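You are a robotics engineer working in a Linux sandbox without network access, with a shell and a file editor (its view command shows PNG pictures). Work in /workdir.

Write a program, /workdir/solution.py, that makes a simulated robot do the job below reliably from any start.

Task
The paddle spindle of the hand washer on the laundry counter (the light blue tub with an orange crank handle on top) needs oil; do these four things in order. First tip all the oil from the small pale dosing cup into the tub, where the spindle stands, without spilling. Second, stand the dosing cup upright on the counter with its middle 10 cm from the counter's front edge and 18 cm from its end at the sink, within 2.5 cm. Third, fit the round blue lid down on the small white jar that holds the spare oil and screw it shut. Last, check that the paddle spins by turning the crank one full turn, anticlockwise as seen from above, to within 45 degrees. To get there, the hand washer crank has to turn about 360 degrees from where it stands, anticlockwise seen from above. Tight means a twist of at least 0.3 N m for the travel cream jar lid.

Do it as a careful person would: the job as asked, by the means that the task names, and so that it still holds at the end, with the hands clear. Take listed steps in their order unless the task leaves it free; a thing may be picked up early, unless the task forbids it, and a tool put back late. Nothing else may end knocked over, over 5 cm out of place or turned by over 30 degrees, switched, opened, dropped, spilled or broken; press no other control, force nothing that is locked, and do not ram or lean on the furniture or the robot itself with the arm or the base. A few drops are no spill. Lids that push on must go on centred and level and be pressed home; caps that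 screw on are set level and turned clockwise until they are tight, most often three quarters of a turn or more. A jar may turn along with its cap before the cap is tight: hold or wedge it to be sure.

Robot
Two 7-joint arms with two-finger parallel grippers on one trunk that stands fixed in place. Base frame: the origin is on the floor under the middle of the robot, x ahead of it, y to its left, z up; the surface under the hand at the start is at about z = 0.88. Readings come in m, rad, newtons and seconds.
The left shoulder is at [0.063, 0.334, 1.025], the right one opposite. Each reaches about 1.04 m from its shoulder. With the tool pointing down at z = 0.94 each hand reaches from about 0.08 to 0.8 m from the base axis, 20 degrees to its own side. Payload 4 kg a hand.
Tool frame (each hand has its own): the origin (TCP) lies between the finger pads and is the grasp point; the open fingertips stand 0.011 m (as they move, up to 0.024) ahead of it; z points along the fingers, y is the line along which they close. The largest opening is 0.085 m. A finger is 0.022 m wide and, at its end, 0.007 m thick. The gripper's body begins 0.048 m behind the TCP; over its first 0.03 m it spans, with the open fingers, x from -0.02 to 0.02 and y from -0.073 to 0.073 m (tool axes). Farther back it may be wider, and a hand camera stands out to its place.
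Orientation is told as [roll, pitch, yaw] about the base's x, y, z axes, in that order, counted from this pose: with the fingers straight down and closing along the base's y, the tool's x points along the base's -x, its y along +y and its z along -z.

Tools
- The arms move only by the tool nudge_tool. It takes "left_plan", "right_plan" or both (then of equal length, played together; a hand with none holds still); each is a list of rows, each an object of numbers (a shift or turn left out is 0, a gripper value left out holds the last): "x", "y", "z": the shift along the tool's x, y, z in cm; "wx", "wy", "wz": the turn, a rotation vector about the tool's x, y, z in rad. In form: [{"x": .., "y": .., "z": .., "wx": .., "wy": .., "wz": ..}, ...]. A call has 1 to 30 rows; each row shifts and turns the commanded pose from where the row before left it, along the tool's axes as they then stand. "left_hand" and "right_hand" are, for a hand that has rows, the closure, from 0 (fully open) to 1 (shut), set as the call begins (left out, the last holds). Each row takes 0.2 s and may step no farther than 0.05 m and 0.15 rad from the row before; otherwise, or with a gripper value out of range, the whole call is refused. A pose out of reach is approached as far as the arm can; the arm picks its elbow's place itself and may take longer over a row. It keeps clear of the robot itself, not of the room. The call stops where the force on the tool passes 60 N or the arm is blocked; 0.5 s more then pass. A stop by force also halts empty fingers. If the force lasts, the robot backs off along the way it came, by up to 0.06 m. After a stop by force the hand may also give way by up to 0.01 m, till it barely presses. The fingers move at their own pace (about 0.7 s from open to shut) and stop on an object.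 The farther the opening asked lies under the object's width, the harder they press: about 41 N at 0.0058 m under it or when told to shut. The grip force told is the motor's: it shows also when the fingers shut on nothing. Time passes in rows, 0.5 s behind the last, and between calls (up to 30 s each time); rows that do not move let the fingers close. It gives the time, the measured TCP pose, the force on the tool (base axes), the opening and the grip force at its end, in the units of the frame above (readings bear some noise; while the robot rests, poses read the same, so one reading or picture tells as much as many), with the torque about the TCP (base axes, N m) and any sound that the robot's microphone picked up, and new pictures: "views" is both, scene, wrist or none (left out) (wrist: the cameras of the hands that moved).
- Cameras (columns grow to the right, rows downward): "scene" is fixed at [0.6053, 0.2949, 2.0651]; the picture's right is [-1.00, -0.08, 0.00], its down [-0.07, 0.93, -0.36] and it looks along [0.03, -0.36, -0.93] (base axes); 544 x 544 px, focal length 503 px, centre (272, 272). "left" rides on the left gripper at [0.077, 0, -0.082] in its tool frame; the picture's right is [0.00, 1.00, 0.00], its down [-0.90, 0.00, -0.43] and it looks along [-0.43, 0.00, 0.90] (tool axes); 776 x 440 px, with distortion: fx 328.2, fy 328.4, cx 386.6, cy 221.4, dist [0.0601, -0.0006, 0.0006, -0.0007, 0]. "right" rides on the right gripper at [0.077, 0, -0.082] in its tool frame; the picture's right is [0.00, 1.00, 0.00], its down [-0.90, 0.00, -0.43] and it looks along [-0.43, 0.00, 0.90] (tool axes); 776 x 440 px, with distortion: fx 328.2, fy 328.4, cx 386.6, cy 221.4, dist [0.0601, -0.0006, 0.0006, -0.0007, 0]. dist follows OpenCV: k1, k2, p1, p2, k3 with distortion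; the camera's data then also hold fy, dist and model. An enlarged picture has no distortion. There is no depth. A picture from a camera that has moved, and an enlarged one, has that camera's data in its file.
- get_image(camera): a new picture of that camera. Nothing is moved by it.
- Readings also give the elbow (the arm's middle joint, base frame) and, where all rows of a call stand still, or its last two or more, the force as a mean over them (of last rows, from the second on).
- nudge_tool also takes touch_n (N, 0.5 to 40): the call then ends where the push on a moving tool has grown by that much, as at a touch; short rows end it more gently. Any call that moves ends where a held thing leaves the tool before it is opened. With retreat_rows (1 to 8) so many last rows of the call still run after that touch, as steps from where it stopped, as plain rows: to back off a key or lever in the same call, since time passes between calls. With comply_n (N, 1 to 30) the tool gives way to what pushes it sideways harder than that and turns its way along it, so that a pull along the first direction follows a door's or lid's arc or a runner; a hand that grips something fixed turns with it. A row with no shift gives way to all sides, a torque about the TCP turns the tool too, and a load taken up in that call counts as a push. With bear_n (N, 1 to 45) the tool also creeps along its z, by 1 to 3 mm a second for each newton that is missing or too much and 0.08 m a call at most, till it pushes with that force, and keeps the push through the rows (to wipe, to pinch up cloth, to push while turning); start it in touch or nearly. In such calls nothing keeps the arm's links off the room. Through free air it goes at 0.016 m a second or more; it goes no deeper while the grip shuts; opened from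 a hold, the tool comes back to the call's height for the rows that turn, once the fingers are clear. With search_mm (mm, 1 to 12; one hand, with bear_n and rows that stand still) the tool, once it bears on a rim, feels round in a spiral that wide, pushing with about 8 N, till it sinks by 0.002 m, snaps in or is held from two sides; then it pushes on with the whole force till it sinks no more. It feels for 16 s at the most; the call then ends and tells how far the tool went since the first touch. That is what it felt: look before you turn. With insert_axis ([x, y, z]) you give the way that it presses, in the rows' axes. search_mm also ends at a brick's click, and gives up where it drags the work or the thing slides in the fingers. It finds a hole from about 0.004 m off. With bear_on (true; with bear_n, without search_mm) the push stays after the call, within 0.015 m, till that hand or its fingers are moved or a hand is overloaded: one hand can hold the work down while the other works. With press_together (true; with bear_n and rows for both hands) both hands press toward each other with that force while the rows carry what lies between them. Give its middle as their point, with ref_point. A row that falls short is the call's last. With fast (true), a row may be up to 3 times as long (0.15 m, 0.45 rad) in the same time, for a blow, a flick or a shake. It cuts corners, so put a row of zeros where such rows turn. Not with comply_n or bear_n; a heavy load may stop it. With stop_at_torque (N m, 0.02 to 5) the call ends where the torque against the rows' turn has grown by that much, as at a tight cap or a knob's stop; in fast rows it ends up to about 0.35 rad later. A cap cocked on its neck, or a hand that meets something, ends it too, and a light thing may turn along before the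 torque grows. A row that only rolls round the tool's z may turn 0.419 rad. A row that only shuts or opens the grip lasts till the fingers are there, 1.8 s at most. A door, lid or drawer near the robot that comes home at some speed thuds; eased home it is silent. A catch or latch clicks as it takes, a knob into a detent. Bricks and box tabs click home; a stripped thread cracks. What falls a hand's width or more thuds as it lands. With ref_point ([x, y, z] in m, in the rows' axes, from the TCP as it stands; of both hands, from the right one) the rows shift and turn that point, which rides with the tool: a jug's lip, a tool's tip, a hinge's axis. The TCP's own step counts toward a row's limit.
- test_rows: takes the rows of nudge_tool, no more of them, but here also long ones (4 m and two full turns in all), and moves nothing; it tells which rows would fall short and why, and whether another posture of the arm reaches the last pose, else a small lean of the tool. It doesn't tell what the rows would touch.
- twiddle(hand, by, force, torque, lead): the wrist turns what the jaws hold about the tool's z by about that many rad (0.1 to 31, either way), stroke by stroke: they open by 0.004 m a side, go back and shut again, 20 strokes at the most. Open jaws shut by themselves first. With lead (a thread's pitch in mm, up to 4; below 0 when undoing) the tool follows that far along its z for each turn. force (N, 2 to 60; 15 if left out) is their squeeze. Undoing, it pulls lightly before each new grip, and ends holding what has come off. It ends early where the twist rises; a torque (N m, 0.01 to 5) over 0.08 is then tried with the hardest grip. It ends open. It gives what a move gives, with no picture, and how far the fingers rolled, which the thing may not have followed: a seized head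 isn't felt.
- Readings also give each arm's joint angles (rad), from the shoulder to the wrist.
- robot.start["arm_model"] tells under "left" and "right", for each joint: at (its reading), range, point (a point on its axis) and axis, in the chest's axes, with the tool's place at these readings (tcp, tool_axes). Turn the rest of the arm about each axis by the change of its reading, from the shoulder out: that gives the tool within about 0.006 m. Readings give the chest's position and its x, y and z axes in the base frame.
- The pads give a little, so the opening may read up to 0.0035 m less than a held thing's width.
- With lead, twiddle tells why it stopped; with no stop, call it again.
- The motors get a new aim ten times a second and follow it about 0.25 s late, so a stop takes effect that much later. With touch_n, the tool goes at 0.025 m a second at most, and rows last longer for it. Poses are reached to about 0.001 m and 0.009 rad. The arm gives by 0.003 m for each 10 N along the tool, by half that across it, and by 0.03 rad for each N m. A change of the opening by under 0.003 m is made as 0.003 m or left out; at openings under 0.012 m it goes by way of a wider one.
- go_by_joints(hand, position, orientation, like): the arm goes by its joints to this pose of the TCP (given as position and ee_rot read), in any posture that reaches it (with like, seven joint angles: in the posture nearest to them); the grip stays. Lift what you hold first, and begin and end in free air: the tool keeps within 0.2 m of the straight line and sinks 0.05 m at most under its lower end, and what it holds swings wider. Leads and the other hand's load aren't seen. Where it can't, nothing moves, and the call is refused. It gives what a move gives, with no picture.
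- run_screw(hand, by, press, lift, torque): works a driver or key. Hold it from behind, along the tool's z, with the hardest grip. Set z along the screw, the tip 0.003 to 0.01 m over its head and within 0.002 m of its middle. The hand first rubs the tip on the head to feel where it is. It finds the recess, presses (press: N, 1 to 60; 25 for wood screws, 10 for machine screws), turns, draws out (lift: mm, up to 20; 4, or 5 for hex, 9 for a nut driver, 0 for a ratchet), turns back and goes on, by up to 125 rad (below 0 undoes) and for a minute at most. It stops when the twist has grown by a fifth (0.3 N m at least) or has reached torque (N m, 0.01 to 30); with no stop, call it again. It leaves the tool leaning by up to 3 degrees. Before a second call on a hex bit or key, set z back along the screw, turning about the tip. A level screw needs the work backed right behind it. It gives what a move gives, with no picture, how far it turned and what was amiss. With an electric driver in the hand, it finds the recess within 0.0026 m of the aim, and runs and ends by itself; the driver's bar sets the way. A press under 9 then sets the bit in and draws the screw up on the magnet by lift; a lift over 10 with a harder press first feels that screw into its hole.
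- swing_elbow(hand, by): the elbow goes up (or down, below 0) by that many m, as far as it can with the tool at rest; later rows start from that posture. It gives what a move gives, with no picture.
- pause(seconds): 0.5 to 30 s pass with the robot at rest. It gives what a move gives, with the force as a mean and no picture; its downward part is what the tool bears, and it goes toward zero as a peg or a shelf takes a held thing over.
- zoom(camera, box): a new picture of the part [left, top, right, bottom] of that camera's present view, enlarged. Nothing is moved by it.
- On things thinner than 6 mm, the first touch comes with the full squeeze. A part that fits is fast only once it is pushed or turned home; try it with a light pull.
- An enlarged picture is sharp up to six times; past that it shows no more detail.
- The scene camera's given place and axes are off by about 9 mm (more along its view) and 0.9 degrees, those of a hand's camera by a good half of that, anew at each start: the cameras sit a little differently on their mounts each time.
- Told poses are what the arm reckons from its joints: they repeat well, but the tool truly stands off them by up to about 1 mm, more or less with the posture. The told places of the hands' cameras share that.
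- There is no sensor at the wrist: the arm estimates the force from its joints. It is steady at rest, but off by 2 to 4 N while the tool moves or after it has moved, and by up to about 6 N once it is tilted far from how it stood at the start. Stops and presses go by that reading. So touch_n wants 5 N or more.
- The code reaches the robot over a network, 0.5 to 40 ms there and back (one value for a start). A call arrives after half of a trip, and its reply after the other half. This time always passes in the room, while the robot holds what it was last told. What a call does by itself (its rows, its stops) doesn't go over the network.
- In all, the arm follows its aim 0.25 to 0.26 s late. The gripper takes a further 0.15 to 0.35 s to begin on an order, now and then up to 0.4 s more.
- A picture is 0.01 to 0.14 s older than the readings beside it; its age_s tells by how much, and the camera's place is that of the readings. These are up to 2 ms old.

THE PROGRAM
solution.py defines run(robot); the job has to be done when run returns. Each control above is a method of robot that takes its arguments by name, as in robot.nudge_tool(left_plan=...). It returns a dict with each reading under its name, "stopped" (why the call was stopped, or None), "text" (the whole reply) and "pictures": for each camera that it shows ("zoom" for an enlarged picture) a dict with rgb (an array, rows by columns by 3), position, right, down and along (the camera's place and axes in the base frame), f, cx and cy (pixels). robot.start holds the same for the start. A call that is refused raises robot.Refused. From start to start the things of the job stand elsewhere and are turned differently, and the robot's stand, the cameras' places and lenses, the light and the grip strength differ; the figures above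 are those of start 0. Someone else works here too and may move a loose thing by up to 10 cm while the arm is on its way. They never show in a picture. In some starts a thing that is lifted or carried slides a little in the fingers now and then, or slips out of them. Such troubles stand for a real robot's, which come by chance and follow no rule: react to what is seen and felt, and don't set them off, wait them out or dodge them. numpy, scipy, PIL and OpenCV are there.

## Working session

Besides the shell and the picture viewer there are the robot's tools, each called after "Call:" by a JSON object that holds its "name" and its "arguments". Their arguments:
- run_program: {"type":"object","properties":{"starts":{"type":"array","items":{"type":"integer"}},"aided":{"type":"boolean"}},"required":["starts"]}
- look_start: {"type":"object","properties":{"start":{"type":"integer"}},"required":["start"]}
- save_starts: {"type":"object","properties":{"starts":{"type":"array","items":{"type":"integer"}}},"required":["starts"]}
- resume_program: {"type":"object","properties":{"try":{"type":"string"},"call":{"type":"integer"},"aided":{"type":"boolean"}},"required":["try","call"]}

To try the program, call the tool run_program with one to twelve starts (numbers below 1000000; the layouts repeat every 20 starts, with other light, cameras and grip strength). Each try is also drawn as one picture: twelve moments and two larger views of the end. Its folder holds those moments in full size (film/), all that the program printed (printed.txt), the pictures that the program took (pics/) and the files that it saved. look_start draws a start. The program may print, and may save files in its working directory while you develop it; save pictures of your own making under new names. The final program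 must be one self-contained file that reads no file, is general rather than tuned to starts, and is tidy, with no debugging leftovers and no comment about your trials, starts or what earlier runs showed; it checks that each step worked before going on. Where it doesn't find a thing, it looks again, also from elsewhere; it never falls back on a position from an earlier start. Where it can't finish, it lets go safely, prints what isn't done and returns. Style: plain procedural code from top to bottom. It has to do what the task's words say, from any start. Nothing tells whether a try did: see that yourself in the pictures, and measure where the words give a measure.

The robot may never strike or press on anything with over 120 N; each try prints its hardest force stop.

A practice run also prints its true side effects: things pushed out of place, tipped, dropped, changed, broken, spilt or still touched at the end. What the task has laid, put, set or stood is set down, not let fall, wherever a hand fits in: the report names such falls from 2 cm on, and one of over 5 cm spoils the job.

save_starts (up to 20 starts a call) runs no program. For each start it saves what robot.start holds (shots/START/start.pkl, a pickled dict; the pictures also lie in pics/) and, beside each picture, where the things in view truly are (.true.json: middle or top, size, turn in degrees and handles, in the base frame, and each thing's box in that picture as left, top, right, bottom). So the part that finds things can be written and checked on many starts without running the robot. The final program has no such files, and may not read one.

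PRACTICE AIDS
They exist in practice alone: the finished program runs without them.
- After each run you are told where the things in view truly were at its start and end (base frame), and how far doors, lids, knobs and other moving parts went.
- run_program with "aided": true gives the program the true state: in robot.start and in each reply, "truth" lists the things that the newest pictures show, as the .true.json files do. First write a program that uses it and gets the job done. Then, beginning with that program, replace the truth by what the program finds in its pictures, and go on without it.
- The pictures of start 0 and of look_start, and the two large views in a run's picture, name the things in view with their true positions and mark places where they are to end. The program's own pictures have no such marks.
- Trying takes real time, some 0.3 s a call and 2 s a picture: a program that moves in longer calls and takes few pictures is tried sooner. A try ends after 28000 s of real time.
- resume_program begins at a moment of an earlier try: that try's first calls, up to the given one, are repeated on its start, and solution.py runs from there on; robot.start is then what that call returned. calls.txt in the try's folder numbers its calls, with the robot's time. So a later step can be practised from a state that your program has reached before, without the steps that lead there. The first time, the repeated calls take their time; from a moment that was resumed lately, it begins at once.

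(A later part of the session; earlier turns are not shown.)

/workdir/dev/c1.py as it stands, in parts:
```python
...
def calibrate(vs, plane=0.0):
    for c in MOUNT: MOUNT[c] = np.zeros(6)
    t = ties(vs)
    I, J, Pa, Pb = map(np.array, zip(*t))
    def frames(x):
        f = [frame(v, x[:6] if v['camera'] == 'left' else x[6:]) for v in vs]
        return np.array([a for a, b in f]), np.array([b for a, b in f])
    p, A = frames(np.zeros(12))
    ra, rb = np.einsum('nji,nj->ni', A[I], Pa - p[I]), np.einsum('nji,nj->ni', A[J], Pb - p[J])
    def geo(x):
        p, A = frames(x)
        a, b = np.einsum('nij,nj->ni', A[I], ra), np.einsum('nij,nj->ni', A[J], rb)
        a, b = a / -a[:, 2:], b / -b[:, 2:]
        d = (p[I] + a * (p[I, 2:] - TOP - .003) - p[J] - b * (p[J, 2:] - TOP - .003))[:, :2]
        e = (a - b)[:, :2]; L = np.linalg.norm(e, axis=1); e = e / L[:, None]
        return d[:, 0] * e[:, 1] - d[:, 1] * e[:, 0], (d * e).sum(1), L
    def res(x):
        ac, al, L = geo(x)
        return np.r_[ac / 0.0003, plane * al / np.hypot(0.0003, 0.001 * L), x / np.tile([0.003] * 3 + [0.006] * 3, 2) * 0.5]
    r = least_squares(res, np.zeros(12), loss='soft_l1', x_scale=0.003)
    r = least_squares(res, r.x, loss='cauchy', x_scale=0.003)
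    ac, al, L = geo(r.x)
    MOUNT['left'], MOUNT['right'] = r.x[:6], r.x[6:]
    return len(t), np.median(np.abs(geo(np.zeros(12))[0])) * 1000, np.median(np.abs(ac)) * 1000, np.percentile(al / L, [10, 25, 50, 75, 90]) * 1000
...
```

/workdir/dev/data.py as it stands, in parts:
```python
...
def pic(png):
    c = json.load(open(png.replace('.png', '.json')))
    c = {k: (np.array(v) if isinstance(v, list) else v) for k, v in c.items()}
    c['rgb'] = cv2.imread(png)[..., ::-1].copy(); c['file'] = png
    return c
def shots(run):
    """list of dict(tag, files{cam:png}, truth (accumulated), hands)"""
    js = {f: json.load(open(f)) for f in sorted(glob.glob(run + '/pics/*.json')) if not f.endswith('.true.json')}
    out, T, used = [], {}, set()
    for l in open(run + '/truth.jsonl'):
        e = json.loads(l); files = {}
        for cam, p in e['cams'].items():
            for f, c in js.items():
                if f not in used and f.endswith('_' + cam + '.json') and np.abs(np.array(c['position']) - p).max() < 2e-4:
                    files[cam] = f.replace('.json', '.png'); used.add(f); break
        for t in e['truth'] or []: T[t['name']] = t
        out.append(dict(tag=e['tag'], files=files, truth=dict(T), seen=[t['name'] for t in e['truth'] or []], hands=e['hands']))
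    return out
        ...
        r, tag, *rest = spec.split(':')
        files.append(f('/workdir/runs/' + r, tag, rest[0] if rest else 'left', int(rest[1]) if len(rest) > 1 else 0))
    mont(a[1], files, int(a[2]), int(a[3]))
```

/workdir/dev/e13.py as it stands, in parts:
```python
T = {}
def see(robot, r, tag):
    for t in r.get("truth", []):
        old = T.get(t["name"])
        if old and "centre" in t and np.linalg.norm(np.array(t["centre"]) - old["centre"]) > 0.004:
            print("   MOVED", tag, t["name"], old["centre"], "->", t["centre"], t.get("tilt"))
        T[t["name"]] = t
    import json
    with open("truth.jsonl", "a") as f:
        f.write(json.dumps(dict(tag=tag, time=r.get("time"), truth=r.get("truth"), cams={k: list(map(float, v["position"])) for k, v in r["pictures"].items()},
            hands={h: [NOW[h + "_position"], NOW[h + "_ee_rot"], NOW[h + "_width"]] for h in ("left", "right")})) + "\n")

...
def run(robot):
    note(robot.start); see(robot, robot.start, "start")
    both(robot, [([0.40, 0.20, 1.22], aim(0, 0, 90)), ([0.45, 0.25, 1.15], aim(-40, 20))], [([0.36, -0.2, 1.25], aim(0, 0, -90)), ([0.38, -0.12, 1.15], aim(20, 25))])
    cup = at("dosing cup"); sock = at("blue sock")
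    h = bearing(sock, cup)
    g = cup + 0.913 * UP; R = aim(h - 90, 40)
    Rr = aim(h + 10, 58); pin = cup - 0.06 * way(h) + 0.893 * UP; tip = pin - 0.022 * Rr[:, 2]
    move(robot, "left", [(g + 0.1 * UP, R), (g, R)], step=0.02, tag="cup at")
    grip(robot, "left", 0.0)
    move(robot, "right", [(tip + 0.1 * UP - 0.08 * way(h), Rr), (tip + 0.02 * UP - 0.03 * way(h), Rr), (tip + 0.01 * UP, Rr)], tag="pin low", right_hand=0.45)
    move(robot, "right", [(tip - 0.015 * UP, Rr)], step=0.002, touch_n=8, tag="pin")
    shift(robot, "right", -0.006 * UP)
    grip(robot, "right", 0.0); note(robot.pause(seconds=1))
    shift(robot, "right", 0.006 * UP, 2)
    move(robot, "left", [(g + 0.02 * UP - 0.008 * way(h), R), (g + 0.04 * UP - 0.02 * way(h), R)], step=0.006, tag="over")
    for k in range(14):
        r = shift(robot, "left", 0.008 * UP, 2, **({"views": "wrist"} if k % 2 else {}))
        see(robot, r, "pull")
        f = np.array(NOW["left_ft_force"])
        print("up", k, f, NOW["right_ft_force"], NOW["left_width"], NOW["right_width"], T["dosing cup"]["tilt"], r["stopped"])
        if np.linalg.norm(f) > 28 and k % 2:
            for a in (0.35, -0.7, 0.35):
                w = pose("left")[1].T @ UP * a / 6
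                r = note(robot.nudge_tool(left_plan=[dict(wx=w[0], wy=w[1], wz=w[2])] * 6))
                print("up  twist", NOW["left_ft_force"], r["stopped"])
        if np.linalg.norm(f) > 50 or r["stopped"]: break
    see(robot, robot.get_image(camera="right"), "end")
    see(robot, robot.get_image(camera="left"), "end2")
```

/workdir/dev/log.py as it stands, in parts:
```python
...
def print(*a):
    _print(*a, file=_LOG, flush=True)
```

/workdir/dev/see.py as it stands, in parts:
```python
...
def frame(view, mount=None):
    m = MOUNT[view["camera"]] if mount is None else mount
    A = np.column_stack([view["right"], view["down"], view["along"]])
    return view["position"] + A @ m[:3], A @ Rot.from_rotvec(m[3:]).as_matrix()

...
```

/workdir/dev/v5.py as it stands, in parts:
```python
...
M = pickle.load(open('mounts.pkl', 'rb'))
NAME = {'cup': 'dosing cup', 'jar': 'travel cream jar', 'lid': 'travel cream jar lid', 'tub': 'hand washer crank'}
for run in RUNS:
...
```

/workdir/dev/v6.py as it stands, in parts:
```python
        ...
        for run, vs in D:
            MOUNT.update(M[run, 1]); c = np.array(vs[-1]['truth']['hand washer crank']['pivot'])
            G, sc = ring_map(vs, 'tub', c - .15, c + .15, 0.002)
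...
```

```bash
cd /workdir/dev; cat > main.py <<'EOF'
"""Oils the hand washer, stands the dosing cup, screws the jar shut and turns the crank once.

The left hand carries the cup and the lid; the right hand holds the jar and turns the crank.
Everything is found with the hand cameras. Lengths are in m, angles in degrees.
"""
import itertools

import cv2
import numpy as np
from scipy.ndimage import gaussian_filter1d
from scipy.optimize import least_squares
from scipy.signal import fftconvolve, find_peaks
from scipy.spatial.transform import Rotation

UP = np.array([0.0, 0.0, 1.0])
COUNTER = 0.88
SHOULDER = {"left": np.array([0.063, 0.334, 1.025]), "right": np.array([0.063, -0.334, 1.025])}
CRANK_RADIUS = 0.063
SEATED_LID = 0.931

# Round things: height of the top, outer and inner radius there, least score that counts as found.
RIMS = {"cup": (0.935, 0.028, 0.0252, 0.42), "jar": (0.927, 0.026, 0.0218, 0.42),
        "lid": (0.892, 0.0283, None, 0.6), "tub": (1.04, 0.1295, 0.1262, 0.27)}
# How the left hand takes them: height of the TCP, leans in order of liking, roll, opening before.
GRASPS = {"cup": (0.910, (55, 45, 38), 0, 0.085), "lid": (0.902, (0,), -126, 0.075)}
# The hand and the wrist as balls (x, y, z, radius) in the tool frame.
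HAND = np.array(
    [[0, side * y, z, r] for side in (-1, 1)
     for y, z, r in ((0.036, 0.006, 0.014), (0.042, -0.018, 0.017), (0.052, -0.042, 0.021), (0.048, -0.07, 0.024))]
    + [[0, 0, -0.075, 0.027], [-0.038, 0, -0.095, 0.027], [0.081, 0, -0.094, 0.023]]
    + [[0.055, 0.025, -0.15, 0.025], [0.055, -0.025, -0.15, 0.025], [0, 0, -0.29, 0.06]]
    + [[0, 0, -z, 0.04] for z in (0.125, 0.155, 0.185, 0.215, 0.245)])
# Places to look from, for the left and the right hand: x, y, z, heading, lean, roll.
SURVEY = [((0.40, 0.20, 1.22, 0, 0, 90), (0.36, -0.20, 1.25, 0, 0, -90)),
          ((0.52, 0.18, 1.15, -20, 0, 0), (0.45, -0.18, 1.25, 20, 0, 0)),
          ((0.40, 0.24, 1.12, -10, 25, 0), (0.40, -0.12, 1.25, 35, 25, 0)),
          ((0.46, 0.10, 1.22, -30, 50, 0), (0.46, -0.27, 1.28, 10, 40, 0)),
          ((0.38, 0.34, 1.20, 0, 20, 0), (0.30, -0.30, 1.20, 0, 20, 0))]
SECOND_SURVEY = [((0.50, 0.36, 1.25, 0, 30, 0), (0.40, 0.02, 1.25, 40, 10, 0)),
                 ((0.40, 0.05, 1.25, -35, 20, 0), (0.50, -0.32, 1.33, 0, 35, 0)),
                 ((0.32, 0.20, 1.22, -20, 15, 0), (0.36, -0.42, 1.22, 0, 10, 0))]
LOOKOUTS = [(0.38, -0.14), (0.52, -0.04), (0.36, 0.10), (0.52, 0.22), (0.36, 0.34)]
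RIGHT_REST = (0.36, -0.50, 1.25, 45, 60, 0)

NOW = {}    # the newest readings
MOUNT = {}  # each camera's offset from its TCP and its turn, in the camera's told axes
PLACE = {}  # where the things were last seen
HELD = {}   # what the left hand carries, and the lean of its grip


class Stuck(Exception):
    """A step can't be finished."""


class Slipped(Stuck):
    """The carried thing has left the fingers."""


# ---------------------------------------------------------------- geometry

def pose(hand):
    turn = Rotation.from_euler("xyz", NOW[hand + "_ee_rot"]).as_matrix()
    return np.array(NOW[hand + "_position"]), turn @ np.diag([-1.0, 1.0, -1.0])


def aim(heading, lean=0.0, roll=0.0):
    """Tool axes with the fingers leaning from straight down toward a heading, the camera on top."""
    return Rotation.from_euler("ZYZ", [heading, 180 - lean, 180 + roll], degrees=True).as_matrix()


def station(x, y, z, heading, lean, roll):
    return np.array([x, y, z]), aim(heading, lean, roll)


def way(heading):
    angle = np.radians(heading)
    return np.stack([np.cos(angle), np.sin(angle), 0 * angle], axis=-1)


def bearing(a, b):
    return np.degrees(np.arctan2(b[1] - a[1], b[0] - a[0]))


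def at(p, z):
    return np.array([p[0], p[1], z])


def apart(a, b):
    return np.hypot(a[0] - b[0], a[1] - b[1])


def swung(p, R, centre, angle):
    """The pose turned anticlockwise about the upright axis through a centre."""
    turn = Rotation.from_euler("z", angle, degrees=True).as_matrix()
    return centre + turn @ (p - centre), turn @ R


def subdivide(poses, step=0.04, turn=0.13):
    fine = [poses[0]]
    for (p0, R0), (p1, R1) in zip(poses, poses[1:]):
        w = Rotation.from_matrix(R0.T @ R1).as_rotvec()
        n = int(max(np.linalg.norm(p1 - p0) / step, np.linalg.norm(w) / turn)) + 1
        fine += [(p0 + (p1 - p0) * i / n, R0 @ Rotation.from_rotvec(w * i / n).as_matrix()) for i in range(1, n + 1)]
    return fine


# ---------------------------------------------------------------- planning

def washer_top():
    """Bridge, crank and handle as upright cylinders (x, y, radius, top)."""
    tub, bridge, crank = PLACE["tub"][:2], way(PLACE["bridge"])[:2], way(PLACE["crank"])[:2]
    return np.array([[*(tub + s * bridge), 0.02, 1.082] for s in np.arange(0, 0.13, 0.015)]
                    + [[*(tub + s * crank), 0.017, 1.098] for s in np.arange(0, 0.07, 0.015)]
                    + [[*(tub + CRANK_RADIUS * crank), 0.013, 1.15]])


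def obstacles(*without):
    """The washer, the small things, the robot's trunk and the window sill as upright cylinders."""
    sill = PLACE["corner"] + 10.55 * way(PLACE["inward"])
    posts = [[*PLACE[kind][:2], RIMS[kind][1], PLACE[kind][2]] for kind in RIMS if kind not in (*without, *HELD)]
    return np.vstack([washer_top(), posts, [-0.06, 0, 0.08, 2.0], [*sill[:2], 10, 1.21]])


def clearance(balls, p, R, posts):
    centres = p + balls[:, :3] @ R.T
    beside = np.linalg.norm(centres[:, None, :2] - posts[:, :2], axis=2) - posts[:, 2]
    above = centres[:, None, 2] - posts[:, 3]
    return (np.hypot(beside.clip(0), above.clip(0)) - balls[:, 3:]).min()


def stretch(hand, p, R):
    """Distance from the shoulder to the wrist's middle."""
    return np.linalg.norm(p - 0.3095 * R[:, 2] - SHOULDER[hand])


def free_grip(hand, tcp, leans, roll, posts):
    """Heading and lean of a grip that the arm reaches and that is clear of the obstacles."""
    outward = bearing(SHOULDER[hand], tcp)
    choices = []
    for off, lean in itertools.product(range(-100, 101, 5), leans):
        R = aim(outward + off, lean, roll)
        short = max(0, 0.265 - stretch(hand, tcp, R), stretch(hand, tcp + 0.06 * UP, R) - 0.72)
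        tight = max(0, 0.035 - clearance(HAND, tcp, R, posts))
        if abs(roll - off) < 160:
            choices.append((abs(off) + 2 * abs(lean - leans[0]) + 20000 * short + 4000 * tight, outward + off, lean))
    return min(choices)[1:]


def tipping_path(spot, heading, side, posts):
    """Poses that tip the held cup to one side with its lip over a spot, as low as the washer allows."""
    lean = HELD["cup"]
    axis = aim(0, lean).T @ UP
    rim = (RIMS["cup"][0] - GRASPS["cup"][0]) * axis
    balls = np.vstack([HAND, [*(rim - 0.012 * axis), 0.03], [*(rim - 0.04 * axis), 0.027]])
    poses, heights = [], []
    for share in np.linspace(0, 1, 11):
        R = aim(heading, lean + share * (121 - 1.6 * lean), side * share * 137)
        mouth = R @ axis
        lip = mouth * mouth[2] - UP + max(0, 0.5 - 2 * share) * side * way(heading - 90)
        p = spot - R @ rim - RIMS["cup"][2] * lip / np.linalg.norm(lip)
        poses.append((p, R))
        clear = (z for z in np.arange(1.09, 1.3, 0.01) if clearance(balls, p + z * UP, R, posts) > 0.018)
        heights.append(next(clear, 1.3))
    return [(p + max(heights[max(0, i - 1):i + 2]) * UP, R) for i, (p, R) in enumerate(poses)]


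def plan_pour():
    """The lowest tipping path whose stream misses the bridge, the crank and the tub's wall."""
    tub, top, posts = at(PLACE["tub"], 0), washer_top(), obstacles()
    best, least = None, np.inf
    for angle, off, side in itertools.product(range(0, 360, 15), (-10, 0, 10, 20), (-1, 1)):
        spot = tub + 0.06 * way(angle)
        heading = bearing(SHOULDER["left"], spot) + off
        gap = min(min(0.11 - apart(p, tub), (apart(p, top.T) - top[:, 2]).min())
                  for p in (spot, spot + 0.02 * side * way(heading - 90)))
        if gap < 0.025:
            continue
        path = tipping_path(spot, heading, side, posts)
        beyond = max(0, max(stretch("left", p, R) for p, R in path) - 0.70)
        cost = np.mean([p[2] for p, _ in path[4:9]]) - 2 * min(gap, 0.04) + 0.0003 * abs(off) + 10 * beyond
        if cost < least:
            best, least = path, cost
    return best


# ---------------------------------------------------------------- moving

def send(robot, **arguments):
    """One call of the arms; tells why it was stopped, if it was."""
    NOW.update(robot.nudge_tool(**arguments))
    if HELD and (NOW["left_width"] < 0.035 or "left the tool" in str(NOW["stopped"])):
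        kind, _ = HELD.popitem()
        PLACE[kind] = at(NOW["left_position"], RIMS[kind][0])
        raise Slipped(f"the {kind} slipped out of the fingers")
    return NOW["stopped"]


def move(robot, paths, step=0.04, turn=0.13, **options):
    """Takes each hand through its poses; tells why it was stopped, if it was."""
    plans = {}
    for hand, poses in paths.items():
        fine = subdivide([pose(hand), *poses], step, turn)
        rows = [(*(100 * R0.T @ (p1 - p0)), *Rotation.from_matrix(R0.T @ R1).as_rotvec())
                for (p0, R0), (p1, R1) in zip(fine, fine[1:])]
        plans[hand + "_plan"] = [dict(zip(("x", "y", "z", "wx", "wy", "wz"), map(float, row))) for row in rows]
    length = max(map(len, plans.values()))
    for first in range(0, length, 30):
        part = {name: (rows + [{}] * (length - len(rows)))[first:first + 30] for name, rows in plans.items()}
        if send(robot, **part, **options):
            break
    return NOW["stopped"]


def go(robot, hand, poses, step=0.04, turn=0.13):
    """A move through free air that has to arrive."""
    for _ in range(3):
        if move(robot, {hand: poses}, step, turn):
            raise Stuck(f"the {hand} arm was stopped: {NOW['stopped']}")
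        poses = poses[-1:]
        p, R = pose(hand)
        if np.linalg.norm(p - poses[0][0]) < 0.004 and Rotation.from_matrix(R.T @ poses[0][1]).magnitude() < 0.05:
            return
    raise Stuck(f"the {hand} arm doesn't reach {np.round(poses[0][0], 2)}")


def travel(robot, hand, p, R, lowest=1.04, step=0.04):
    """Rises as far as the obstacles ask, crosses over and comes down to a pose."""
    p0, R0 = pose(hand)
    posts = obstacles()
    for z in max(p0[2], p[2], lowest) + np.arange(0, 0.3, 0.02):
        crossing = [(at(p0, z), R0), (at(p, z), R)]
        if all(clearance(HAND, *each, posts) > 0.015 for each in subdivide(crossing)):
            break
    go(robot, hand, crossing + [(p, R)], step)


def rise(robot, hand, by):
    p, R = pose(hand)
    go(robot, hand, [(p + by * UP, R)], step=0.02)


def grip(robot, hand, width):
    """Sets the opening and tells what it then reads."""
    send(robot, **{hand + "_plan": [{}], hand + "_hand": 1 - width / 0.085})
    return NOW[hand + "_width"]


def release(robot, width):
    HELD.clear()
    grip(robot, "left", width)


# ---------------------------------------------------------------- seeing

def view_of(hand):
    picture = NOW["pictures"][hand]
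    axes = np.column_stack([picture["right"], picture["down"], picture["along"]])
    return dict(picture, hand=hand, tcp=pose(hand)[0], axes=axes, rgb=picture["rgb"].astype(np.float32))


def look(robot, *hands):
    send(robot, **{hand + "_plan": [{}] for hand in hands}, views="wrist")
    return [view_of(hand) for hand in hands]


def camera(view, mounts=MOUNT):
    mount = mounts[view["hand"]]
    return view["tcp"] + view["axes"] @ mount[:3], view["axes"] @ Rotation.from_rotvec(mount[3:]).as_matrix()


def sample(view, points):
    """The colours that a view shows at a table of points, and which of them it sees beside its fingers."""
    origin, axes = camera(view)
    x, y, z = np.moveaxis(((points - origin) @ axes).astype(np.float32), -1, 0)
    ray = (x + 1j * y) / z.clip(1e-3)
    r2 = (ray.real ** 2 + ray.imag ** 2).clip(0, 4)
    k1, k2, p1, p2 = map(float, view["dist"][:4])
    ray = ray * (1 + k1 * r2 + k2 * r2 ** 2 + ray * (p2 - 1j * p1)) + 2 * r2 * (p2 + 1j * p1)
    u = (view["cx"] - 0.5 + view["f"] * ray.real).clip(-9, 9999).astype(np.float32)
    v = (view["cy"] - 0.5 + view["fy"] * ray.imag).clip(-9, 9999).astype(np.float32)
    height, width = view["rgb"].shape[:2]
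    aside = abs(u - view["cx"])
    fingers = (aside > 105) & (v > view["cy"] + 35 + 0.45 * (aside - 140).clip(0))
    seen = (r2 < 4) & (u > 1) & (u < width - 2) & (v > 1) & (v < height - 10) & ~fingers
    return cv2.remap(view["rgb"], u, v, cv2.INTER_LINEAR, borderMode=cv2.BORDER_REPLICATE), seen


def grid(low, high, z, step):
    x, y = np.meshgrid(np.arange(low[0], high[0], step), np.arange(low[1], high[1], step), indexing="ij")
    return np.dstack([x, y, np.full_like(x, z)])


def tie_points(views, height, step=0.002, half=8, reach=9):
    """Spots on the counter that two views both show: the views' numbers and where each puts the spot."""
    points = grid((0.2, -0.45), (0.8, 0.7), height, step)
    plans, usable, ties = [], [], []
    for view in views:
        rgb, seen = sample(view, points)
        plans.append(cv2.GaussianBlur(rgb.mean(2), (0, 0), 0.8))
        usable.append(cv2.erode(seen.astype(np.uint8), np.ones((19, 19))))
    wide = half + reach
    for i, j in itertools.combinations(range(len(views)), 2):
        shared = np.pad((usable[i] & usable[j])[wide:-wide, wide:-wide], wide)
        corners = cv2.goodFeaturesToTrack(plans[i], 80, 0.02, 7, mask=shared, blockSize=7)
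        for c, r in [] if corners is None else corners[:, 0].astype(int):
            match = cv2.matchTemplate(plans[j][r - wide:r + wide + 1, c - wide:c + wide + 1],
                                      plans[i][r - half:r + half + 1, c - half:c + half + 1], cv2.TM_CCOEFF_NORMED)
            a, b = np.unravel_index(match.argmax(), match.shape)
            if match[a, b] < 0.93 or min(a, b) == 0 or max(a, b) == 2 * reach:
                continue
            m = match[a - 1:a + 2, b - 1:b + 2]
            skew = (m[0, 2] + m[2, 0] - m[0, 0] - m[2, 2]) / 4
            bend = np.array([[2 * m[1, 1] - m[0, 1] - m[2, 1], skew], [skew, 2 * m[1, 1] - m[1, 0] - m[1, 2]]])
            if np.linalg.eigvalsh(bend)[0] > 0.01:
                shift = np.linalg.solve(2 * bend, [m[2, 1] - m[0, 1], m[1, 2] - m[1, 0]]) + [a - reach, b - reach]
                ties.append((i, j, points[r, c], points[r, c] + at(shift * step, 0)))
    return ties


def calibrate(views):
    """Corrects the cameras' mounts so that the views agree on the flat things on the counter."""
    height = COUNTER + 0.003
    ties = tie_points(views, height)
    if len(ties) < 60:
        return False
    first, second, spot_first, spot_second = map(np.array, zip(*ties))
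    origins, axes = map(np.array, zip(*map(camera, views)))
    rays = [(n, np.einsum("nji,nj->ni", axes[n], spot - origins[n]))
            for n, spot in ((first, spot_first), (second, spot_second))]
    told = np.r_[MOUNT["left"], MOUNT["right"]]

    def misfit(x):
        origins, axes = map(np.array, zip(*(camera(view, {"left": x[:6], "right": x[6:]}) for view in views)))
        slants, spots = [], []
        for n, ray in rays:
            dx, dy, dz = np.einsum("nij,nj->in", axes[n], ray)
            slants.append((dx + 1j * dy) / -dz)
            spots.append(origins[n, 0] + 1j * origins[n, 1] + slants[-1] * (origins[n, 2] - height))
        parallax = slants[0] - slants[1]
        gap = (spots[0] - spots[1]) * abs(parallax) / parallax
        return np.r_[gap.imag / 0.0003, gap.real / np.hypot(0.0003, 0.001 * abs(parallax)),
                     (x - told) / np.tile(np.repeat([0.006, 0.012], 3), 2)]

    x = told
    for loss in ("soft_l1", "cauchy"):
        x = least_squares(misfit, x, loss=loss, x_scale=0.003).x
    MOUNT.update(left=x[:6], right=x[6:])
    return True


def shade(kind, rgb):
    """A value that is high on a thing's top: blueness for the lid, brightness for the pale rims."""
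    return (rgb[..., 2] - rgb[..., 0]) / 128 if kind == "lid" else np.log(rgb.mean(-1) + 20)


def find_ring(views, kind, near=None, reach=0.12, top=None):
    """The place where the views show a thing's round top best, or None."""
    height, outer, inner, enough = RIMS[kind]
    step = 0.003 if kind == "tub" else 0.002 if near is None else 0.001
    low, high = ((0.12, -0.56), (0.98, 0.66)) if near is None else (near - reach - outer, near + reach + outer)
    points = grid(low, high, top or height, step)
    span = np.arange(-int(outer / step) - 3, int(outer / step) + 4) * step
    offset = span[:, None] + 1j * span + 1e-9
    ring = np.exp(-((abs(offset) - outer) / step - 0.3) ** 2)
    if inner:
        ring -= np.exp(-((abs(offset) - inner) / step + 0.3) ** 2)
    ring /= abs(ring).sum()
    outward = np.conj(offset) / abs(offset)
    edges, lines, cover = 0, 0, 0.0
    for view in views:
        rgb, seen = sample(view, points)
        dx, dy = np.gradient(cv2.GaussianBlur(shade(kind, rgb), (0, 0), 0.7))
        edge = seen * (dx + 1j * dy) / np.sqrt(dx ** 2 + dy ** 2 + 0.03 ** 2)
        edges, lines, cover = edges + edge, lines + edge ** 2, cover + seen
    score = fftconvolve(edges, outward * ring, "same").real + fftconvolve(lines, outward ** 2 * abs(ring), "same").real
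    score /= 2 * fftconvolve(cover, abs(ring), "same") + 0.1 + 0.1 * len(views)
    other = PLACE.get({"cup": "jar", "jar": "cup"}.get(kind))
    if other is not None:
        score[np.linalg.norm(points[..., :2] - other[:2], axis=2) < 0.035] = 0
    best = np.unravel_index(score.argmax(), score.shape)
    return points[best] if score[best] > enough else None


def fit_ring(view, kind, centre):
    """Centre, radius and fit (0 to 1) of the outline of a thing's top, from a near guess."""
    centre, radius = centre.copy(), RIMS[kind][1]
    spokes = way(np.arange(0, 360, 4))
    model = spokes + UP
    for reach in (0.004, 0.0025, 0.0015):
        along = np.arange(-reach - 0.001, reach + 0.0011, 0.0002)
        rgb, seen = sample(view, centre + (radius + along)[:, None] * spokes[:, None])
        fall = -gaussian_filter1d(shade(kind, rgb), 1.5, order=1)[:, 5:-5]
        edge, clear = along[5:-5][fall.argmax(1)], seen.all(1) * (50 * fall.max(1)).clip(0, 1)
        change = np.zeros(3)
        for scale in (0.003, 0.002, 0.001, 0.0007, 0.0005, 0.0005):
            weight = clear / (1 + ((edge - model @ change) / scale) ** 2) ** 2
            change = np.linalg.solve(model.T * weight @ model + 0.01 * np.eye(3), model.T @ (weight * edge))
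        centre[:2] += change[:2]
        radius += change[2]
    return centre, radius, weight.mean()


def measure(view, kind, near, reach=0.12, top=None):
    """The exact place of a thing's top in a close view, or None."""
    rough = find_ring([view], kind, near, reach, top)
    if rough is None:
        return None
    centre, radius, fit = fit_ring(view, kind, rough)
    return centre if fit > 0.2 and abs(radius - RIMS[kind][1]) < 0.002 else None


def find_washer(views):
    """Notes the tub's middle and the directions of its crank and its bridge; tells whether it could."""
    tub = find_ring(views, "tub")
    if tub is None:
        return False
    ahead, aside = way(np.arange(360))[:, None], way(np.arange(360) + 90)[:, None]
    rod = np.array([0.008 * way(a) + z * UP for a in range(0, 360, 45) for z in np.linspace(1.105, 1.145, 5)])
    bar = at(tub, 1.08) + np.linspace(0.08, 0.115, 8)[:, None] * ahead
    orange, white, cover = np.zeros((3, 360))
    for view in views:
        rgb, seen = sample(view, at(tub, 0) + CRANK_RADIUS * ahead + rod)
        orange += (seen & (rgb[..., 0] > 1.2 * rgb[..., 1]) & (rgb[..., 0] > 1.6 * rgb[..., 2])).mean(1)
        cover += seen.mean(1)
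        strips = [sample(view, bar + s * aside) for s in (-0.027, -0.009, 0.009, 0.027)]
        red = np.array([np.log(rgb[..., 0] + 20) for rgb, _ in strips])
        white += ((red[1:3].min(0) - red[::3].max(0)) * np.all([seen for _, seen in strips], 0)).mean(1)
    orange, white = gaussian_filter1d([orange / (cover + 0.2), white], 4, mode="wrap")
    if orange.max() < 0.45 or white.max() < 0.15:
        return False
    PLACE.update(tub=tub, crank=float(orange.argmax()), bridge=float(white.argmax()))
    return True


def first_line(points, lines, normal, within):
    """Distance along a normal, and strength, of the farthest long straight edge across it."""
    distance = points[within] @ way(normal)
    bins = np.round((distance - distance.min()) / 0.002).astype(int)
    count = np.bincount(bins)
    across = (lines[within] * np.exp(-2j * np.radians(normal))).real.clip(0)
    strength = np.bincount(bins, across) / count.clip(count.max() / 2)
    peaks, _ = find_peaks(strength, height=0.6 * strength.max(), prominence=0.15)
    return (distance.min() + 0.002 * peaks[-1], strength[peaks[-1]]) if len(peaks) else (0, 0)


def find_counter(views):
    """Notes the counter's front corner at the sink and the way inward; tells whether it could."""
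    points = grid((0.12, -0.58), (0.68, 0.3), COUNTER, 0.002)
    layers = []
    for view in views:
        rgb, seen = sample(view, points)
        dx, dy = np.gradient(np.log(cv2.GaussianBlur(rgb, (0, 0), 0.8) + 15), axis=(0, 1))
        layers.append(np.where(seen, ((dx + 1j * dy) ** 2).sum(2) / (dx ** 2 + dy ** 2 + 0.02 ** 2).sum(2), np.nan))
    layers = np.array(layers)
    shown = (~np.isnan(layers)).sum(0) > 1
    lines = np.zeros(shown.shape, complex)
    lines[shown] = np.nanmedian(layers.real[:, shown], 0) + 1j * np.nanmedian(layers.imag[:, shown], 0)
    in_front = shown & (points[..., 0] < 0.5) & (points[..., 1] > -0.25)
    fronts = {normal: first_line(points, lines, normal, in_front) for normal in np.arange(-8, 8.1, 0.5)}
    inward = max(fronts, key=lambda normal: fronts[normal][1])
    front, front_strength = fronts[inward]
    depth = points @ way(inward) - front
    end, end_strength = first_line(points, lines, inward + 90, shown & (depth > 0) & (depth < 0.3) & (points[..., 1] < -0.15))
    if min(front_strength, end_strength) < 0.4:
        return False
    PLACE.update(corner=front * way(inward) + end * way(inward + 90), inward=inward)
    return True


def oil_in_cup(view):
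    """Whether the floor of the held cup looks olive rather than grey."""
    floor = at(view["tcp"], view["tcp"][2] - 0.02) + np.linspace(0.002, 0.012, 6)[:, None, None] * way(np.arange(0, 360, 20))
    rgb, _ = sample(view, floor)
    return (rgb[..., 1] > 1.4 * rgb[..., 2]).mean() > 0.3


def search(robot, kind):
    """Looks over the counter for a thing that isn't where it was, from the nearest lookout on."""
    views = []
    for spot in sorted(LOOKOUTS, key=lambda spot: apart(spot, PLACE[kind])):
        travel(robot, "left", at(spot, 1.18), aim(bearing(SHOULDER["left"], spot), 0 if HELD else 15))
        views += look(robot, "left")
        found = find_ring(views, kind)
        if found is not None and len(views) > 1:
            PLACE[kind] = found
            return
    raise Stuck(f"the {kind} isn't to be seen")


def still_there(robot, view, kind, within=0.015):
    """Notes where a thing stands now, searching if need be; tells whether that is near its old place."""
    found = measure(view, kind, PLACE[kind])
    if found is None:
        search(robot, kind)
        return False
    moved = apart(found, PLACE[kind])
    PLACE[kind] = found
    return moved < within


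def look_at_washer(robot):
    views = []
    for back, turn in ((0.07, 10), (0.14, -10), (0.16, 40)):
        travel(robot, "right", at(PLACE["tub"], 1.3) - back * way(turn), aim(turn, 35))
        views += look(robot, "right")
        if find_washer(views):
            return
    raise Stuck("the washer isn't to be seen")


# ---------------------------------------------------------------- the steps

def survey(robot):
    """Looks at the counter from several sides, calibrates the cameras and finds all the things."""
    views = [view_of("left"), view_of("right")]
    for view in views:
        MOUNT[view["hand"]] = np.r_[(view["position"] - view["tcp"]) @ view["axes"], 0, 0, 0]
    for stations in (SURVEY, SECOND_SURVEY):
        for left, right in stations:
            if move(robot, {"left": [station(*left)], "right": [station(*right)]}):
                raise Stuck(f"the arms were stopped: {NOW['stopped']}")
            views += look(robot, "left", "right")
        calibrated = calibrate(views)
        for kind in ("cup", "jar", "lid"):
            PLACE[kind] = find_ring(views, kind)
        missing = [kind for kind in ("cup", "jar", "lid") if PLACE[kind] is None]
        missing += [name for name, find in (("washer", find_washer), ("counter's edges", find_counter)) if not find(views)]
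        if calibrated and not missing:
            break
    if missing:
        raise Stuck("not found: " + ", ".join(missing))
    go(robot, "right", [station(*RIGHT_REST)])


def pick_up(robot, kind):
    """Finds the cup or the lid again from close by and lifts it a little with the left hand."""
    height, leans, roll, opening = GRASPS[kind]
    for _ in range(8):
        grip(robot, "left", 0.085)
        heading, lean = free_grip("left", at(PLACE[kind], height), leans, roll, obstacles(kind))
        R = aim(heading, lean, roll)
        travel(robot, "left", at(PLACE[kind], height + 0.09) - 0.04 * at(R[:, 0], 0), R)
        if not still_there(robot, *look(robot, "left"), kind):
            continue
        grasp = at(PLACE[kind], height)
        go(robot, "left", [(at(grasp, RIMS[kind][0] + 0.03), R)])
        grip(robot, "left", opening)
        if not move(robot, {"left": [(grasp, R)]}, step=0.005, touch_n=10):
            found = measure(*look(robot, "left"), kind, PLACE[kind], reach=0.01)
            if found is not None and apart(found, grasp) < 0.006 and abs(grip(robot, "left", 0) - 0.055) < 0.008:
                HELD[kind] = lean
                go(robot, "left", [(grasp + 0.02 * UP, R)], step=0.007)
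                return
        grip(robot, "left", 0.085)
        rise(robot, "left", 0.07)
    raise Stuck(f"the {kind} couldn't be gripped")


def set_down(robot, place):
    """Lowers what the left hand holds until it stands at a place, lets go and rises."""
    (kind, lean), = HELD.items()
    height, _, roll, _ = GRASPS[kind]
    heading, _ = free_grip("left", at(place, height), (lean,), roll, obstacles())
    R = aim(heading, lean, roll)
    travel(robot, "left", at(place, height + 0.02), R, lowest=height + 0.07)
    if not move(robot, {"left": [(at(place, height - 0.016), R)]}, step=0.002, touch_n=5):
        raise Stuck(f"the {kind} didn't meet the counter")
    release(robot, 0.085)
    PLACE[kind] = at(place, RIMS[kind][0])
    go(robot, "left", [(at(place, height + 0.07), R), (at(place, height + 0.09) - 0.04 * at(R[:, 0], 0), R)], step=0.02)


def pour_oil(robot):
    for _ in range(5):
        try:
            if not HELD:
                pick_up(robot, "cup")
            path = plan_pour()
            above = (at(path[0][0], max(1.2, path[0][0][2])), path[0][1])
            travel(robot, "left", *above, step=0.025)
            tub = find_ring(look(robot, "left", "right"), "tub", PLACE["tub"])
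            if tub is None or apart(tub, PLACE["tub"]) > 0.012:
                travel(robot, "left", *station(0.42, 0.15, 1.2, -20, HELD["cup"], 0), step=0.025)
                look_at_washer(robot)
                go(robot, "right", [station(*RIGHT_REST)])
                continue
            go(robot, "left", path[:1], step=0.02)
            go(robot, "left", path[1:], step=0.01, turn=0.05)
            NOW.update(robot.pause(seconds=4))
            go(robot, "left", path[::-1] + [above])
            if not oil_in_cup(*look(robot, "left")):
                return
        except Slipped:
            raise
    raise Stuck("oil is left in the cup")


def stand_cup(robot):
    goal = PLACE["corner"] + 0.10 * way(PLACE["inward"]) + 0.18 * way(PLACE["inward"] + 90)
    for _ in range(4):
        try:
            if not HELD:
                pick_up(robot, "cup")
            set_down(robot, goal)
        except Slipped as slip:
            print(f"Once more: {slip}.")
            continue
        still_there(robot, *look(robot, "left"), "cup")
        if apart(PLACE["cup"], goal) < 0.015:
            return
    raise Stuck("the cup doesn't stand at its place")


def held_lid(view):
    """From the TCP to the middle of the held lid's top; its size in the picture gives its depth."""
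    centre, radius, fit = fit_ring(view, "lid", view["tcp"] - (GRASPS["lid"][0] - RIMS["lid"][0]) * UP)
    origin, _ = camera(view)
    return origin + (centre - origin) * RIMS["lid"][1] / radius - view["tcp"] if fit > 0.35 else None


def start_lid(robot):
    """Sets the held lid on the jar and runs it down the thread; tells whether it then sits there."""
    for _ in range(5):
        R = aim(bearing(SHOULDER["left"], PLACE["jar"]), 0, GRASPS["lid"][2])
        travel(robot, "left", at(PLACE["jar"], 0.98) - 0.06 * R[:, 0], R, lowest=0.97, step=0.03)
        view, = look(robot, "left")
        if still_there(robot, view, "jar"):
            break
    else:
        raise Stuck("the jar keeps moving")
    lid = held_lid(view)
    if lid is None:
        set_down(robot, PLACE["lid"])
        return False
    seat = at(PLACE["jar"], SEATED_LID) - lid
    go(robot, "left", [(at(seat, 0.98), R), (seat + 0.014 * UP, R)], step=0.02)
    if not move(robot, {"left": [(seat - 0.006 * UP, R)]}, step=0.001, touch_n=6):
        return False
    send(robot, left_plan=[{}] * 4, bear_n=20)
    for _ in range(3):
        if send(robot, left_plan=[{"wz": 0.1}] * 13, bear_n=20, stop_at_torque=0.6, ref_point=(R.T @ lid).tolist()):
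            break
    release(robot, 0.08)
    rise(robot, "left", 0.06)
    R = aim(bearing(SHOULDER["left"], PLACE["jar"]), 0, 40)
    go(robot, "left", [(at(PLACE["jar"], 1.02) - 0.04 * R[:, 0], R)])
    found = measure(*look(robot, "left"), "lid", PLACE["jar"], reach=0.02, top=SEATED_LID + 0.001)
    if found is None:
        return False
    PLACE.update(lid=found, jar=at(found, RIMS["jar"][0]))
    return True


def tighten_lid(robot):
    """The right hand holds the jar while the left, leaning out of its way, turns the lid tight."""
    jar = at(PLACE["jar"], 0)
    heading, lean = free_grip("right", jar + 0.902 * UP, (62,), 0, obstacles("jar", "lid"))
    hold, hold_axes = jar + 0.902 * UP - 0.008 * way(heading), aim(heading, lean)
    R = aim(heading + 210, 30, 180)
    grasp = jar + 0.9255 * UP - 0.018 * R[:, 2]
    waiting = grasp + 0.08 * way(heading) + 0.1 * UP
    go(robot, "left", [(waiting, R)])
    go(robot, "right", [station(0.38, -0.2, 1.22, 45, 40, 0)])
    travel(robot, "right", hold + 0.02 * UP - 0.05 * way(heading), hold_axes)
    go(robot, "right", [(hold, hold_axes)], step=0.015)
    if abs(grip(robot, "right", 0) - 0.054) > 0.006:
        raise Stuck("the right hand didn't get hold of the jar")
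    go(robot, "left", [(grasp - 0.04 * R[:, 2], R), (grasp, R)], step=0.015)
    tight = False
    for _ in range(10):
        if abs(grip(robot, "left", 0) - 0.058) > 0.004:
            break
        stroke = [swung(grasp, R, jar, -angle) for angle in range(2, 61, 2)]
        tight = "torque" in str(move(robot, {"left": stroke}, stop_at_torque=0.8))
        grip(robot, "left", 0.075)
        if NOW["stopped"] or tight:
            break
        go(robot, "left", stroke[-3::-3] + [(grasp, R)])
    grip(robot, "left", 0.08)
    p, R = pose("left")
    go(robot, "left", [(p - 0.05 * R[:, 2], R), (waiting + 0.1 * UP, R)])
    grip(robot, "right", 0.085)
    go(robot, "right", [(hold + z * UP - 0.05 * way(heading), hold_axes) for z in (0.03, 0.1)])
    if not tight:
        raise Stuck("the lid didn't come tight")
    if measure(*look(robot, "right"), "lid", jar, reach=0.02, top=SEATED_LID) is None:
        raise Stuck("the lid isn't seen on the jar")


def close_jar(robot):
    for _ in range(5):
        try:
            if not HELD:
                pick_up(robot, "lid")
            if start_lid(robot):
                return tighten_lid(robot)
        except Slipped as slip:
            print(f"Once more: {slip}.")
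    raise Stuck("the lid doesn't sit on the jar")


def turn_crank(robot):
    """The handle is fixed to the crank, so the hand turns with it, a quarter of a turn at a time."""
    grip(robot, "right", 0.06)
    rise(robot, "right", 0.22)
    look_at_washer(robot)
    start, turned = PLACE["crank"] - PLACE["bridge"], 0
    for _ in range(5):
        tub, angle = at(PLACE["tub"], 0), PLACE["crank"]
        while turned < 358:
            heading = (angle + 50) % 90 - 50
            by = min(45 - heading, 360 - turned)
            grasp, R = tub + CRANK_RADIUS * way(angle) + 1.13 * UP, aim(heading, 45)
            if pose("right")[0][2] > 1.16:
                go(robot, "right", [(grasp + 0.07 * UP, R)])
                if move(robot, {"right": [(grasp, R)]}, step=0.005, touch_n=8):
                    break
            else:
                go(robot, "right", [(grasp, R)])
            if abs(grip(robot, "right", 0) - 0.0235) > 0.005:
                break
            go(robot, "right", [swung(grasp, R, tub, part) for part in np.linspace(0, by, int(by / 4) + 2)[1:]])
            grip(robot, "right", 0.06)
            angle, turned = angle + by, turned + by
        grip(robot, "right", 0.06)
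        rise(robot, "right", 0.08)
        look_at_washer(robot)
        turned += (PLACE["crank"] - PLACE["bridge"] - start - turned + 180) % 360 - 180
        if turned > 340:
            return
    raise Stuck(f"the crank turned by {turned:.0f} degrees only")


def let_go(robot):
    """Puts back what is carried, opens both hands and lifts them clear."""
    try:
        if HELD:
            set_down(robot, PLACE[next(iter(HELD))])
    except (Stuck, robot.Refused) as trouble:
        print(f"Not put back: {trouble}.")
    HELD.clear()
    for hand in ("left", "right"):
        grip(robot, hand, 0.085)
        p, R = pose(hand)
        move(robot, {hand: [(at(p, max(p[2], 1.22)), R)]}, step=0.02)


def run(robot):
    for notes in (NOW, MOUNT, PLACE, HELD):
        notes.clear()
    NOW.update(robot.start)
    steps = [("pour the oil into the tub", pour_oil), ("stand the cup at its place", stand_cup),
             ("screw the lid on the jar", close_jar), ("turn the crank once", turn_crank)]
    try:
        survey(robot)
        while steps:
            steps[0][1](robot)
            print(f"Done: {steps.pop(0)[0]}.")
    except (Stuck, robot.Refused) as trouble:
        print(f"Stopped: {trouble}. Not done: {'; '.join(name for name, _ in steps)}.")
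        let_go(robot)
EOF
cat > wrap.py <<'EOF'

# ================= development wrapper
import json as _json, inspect as _inspect, time as _time
_LOG = open("log.txt", "w"); _TRUTH = open("truth.jsonl", "w"); _T = {}
np.set_printoptions(precision=4, suppress=True, linewidth=200)
def _log(*a): print(*a, file=_LOG, flush=True)
_STEPS = ("survey", "search", "look_at_washer", "pick_up", "set_down", "pour_oil", "stand_cup", "start_lid", "tighten_lid", "close_jar", "turn_crank", "let_go", "free_cup", "experiment")
def _where():
    for f in _inspect.stack(0):
        if f.function in _STEPS: return f"{f.function}:{f.lineno}"
    return "?"
class _Robot:
    def __init__(self, robot): self._r = robot; self.start = robot.start; self.Refused = robot.Refused; self.n = 0; self._rec(robot.start, "start")
    def _rec(self, r, tag):
        for t in r.get("truth") or []:
            old = _T.get(t["name"])
            if old and "centre" in t and t["name"] not in ("hand washer crank",) and np.linalg.norm(np.array(t["centre"]) - old["centre"]) > 0.006: _log("   MOVED", t["name"], old["centre"], "->", t["centre"], t.get("tilt"))
            _T[t["name"]] = t
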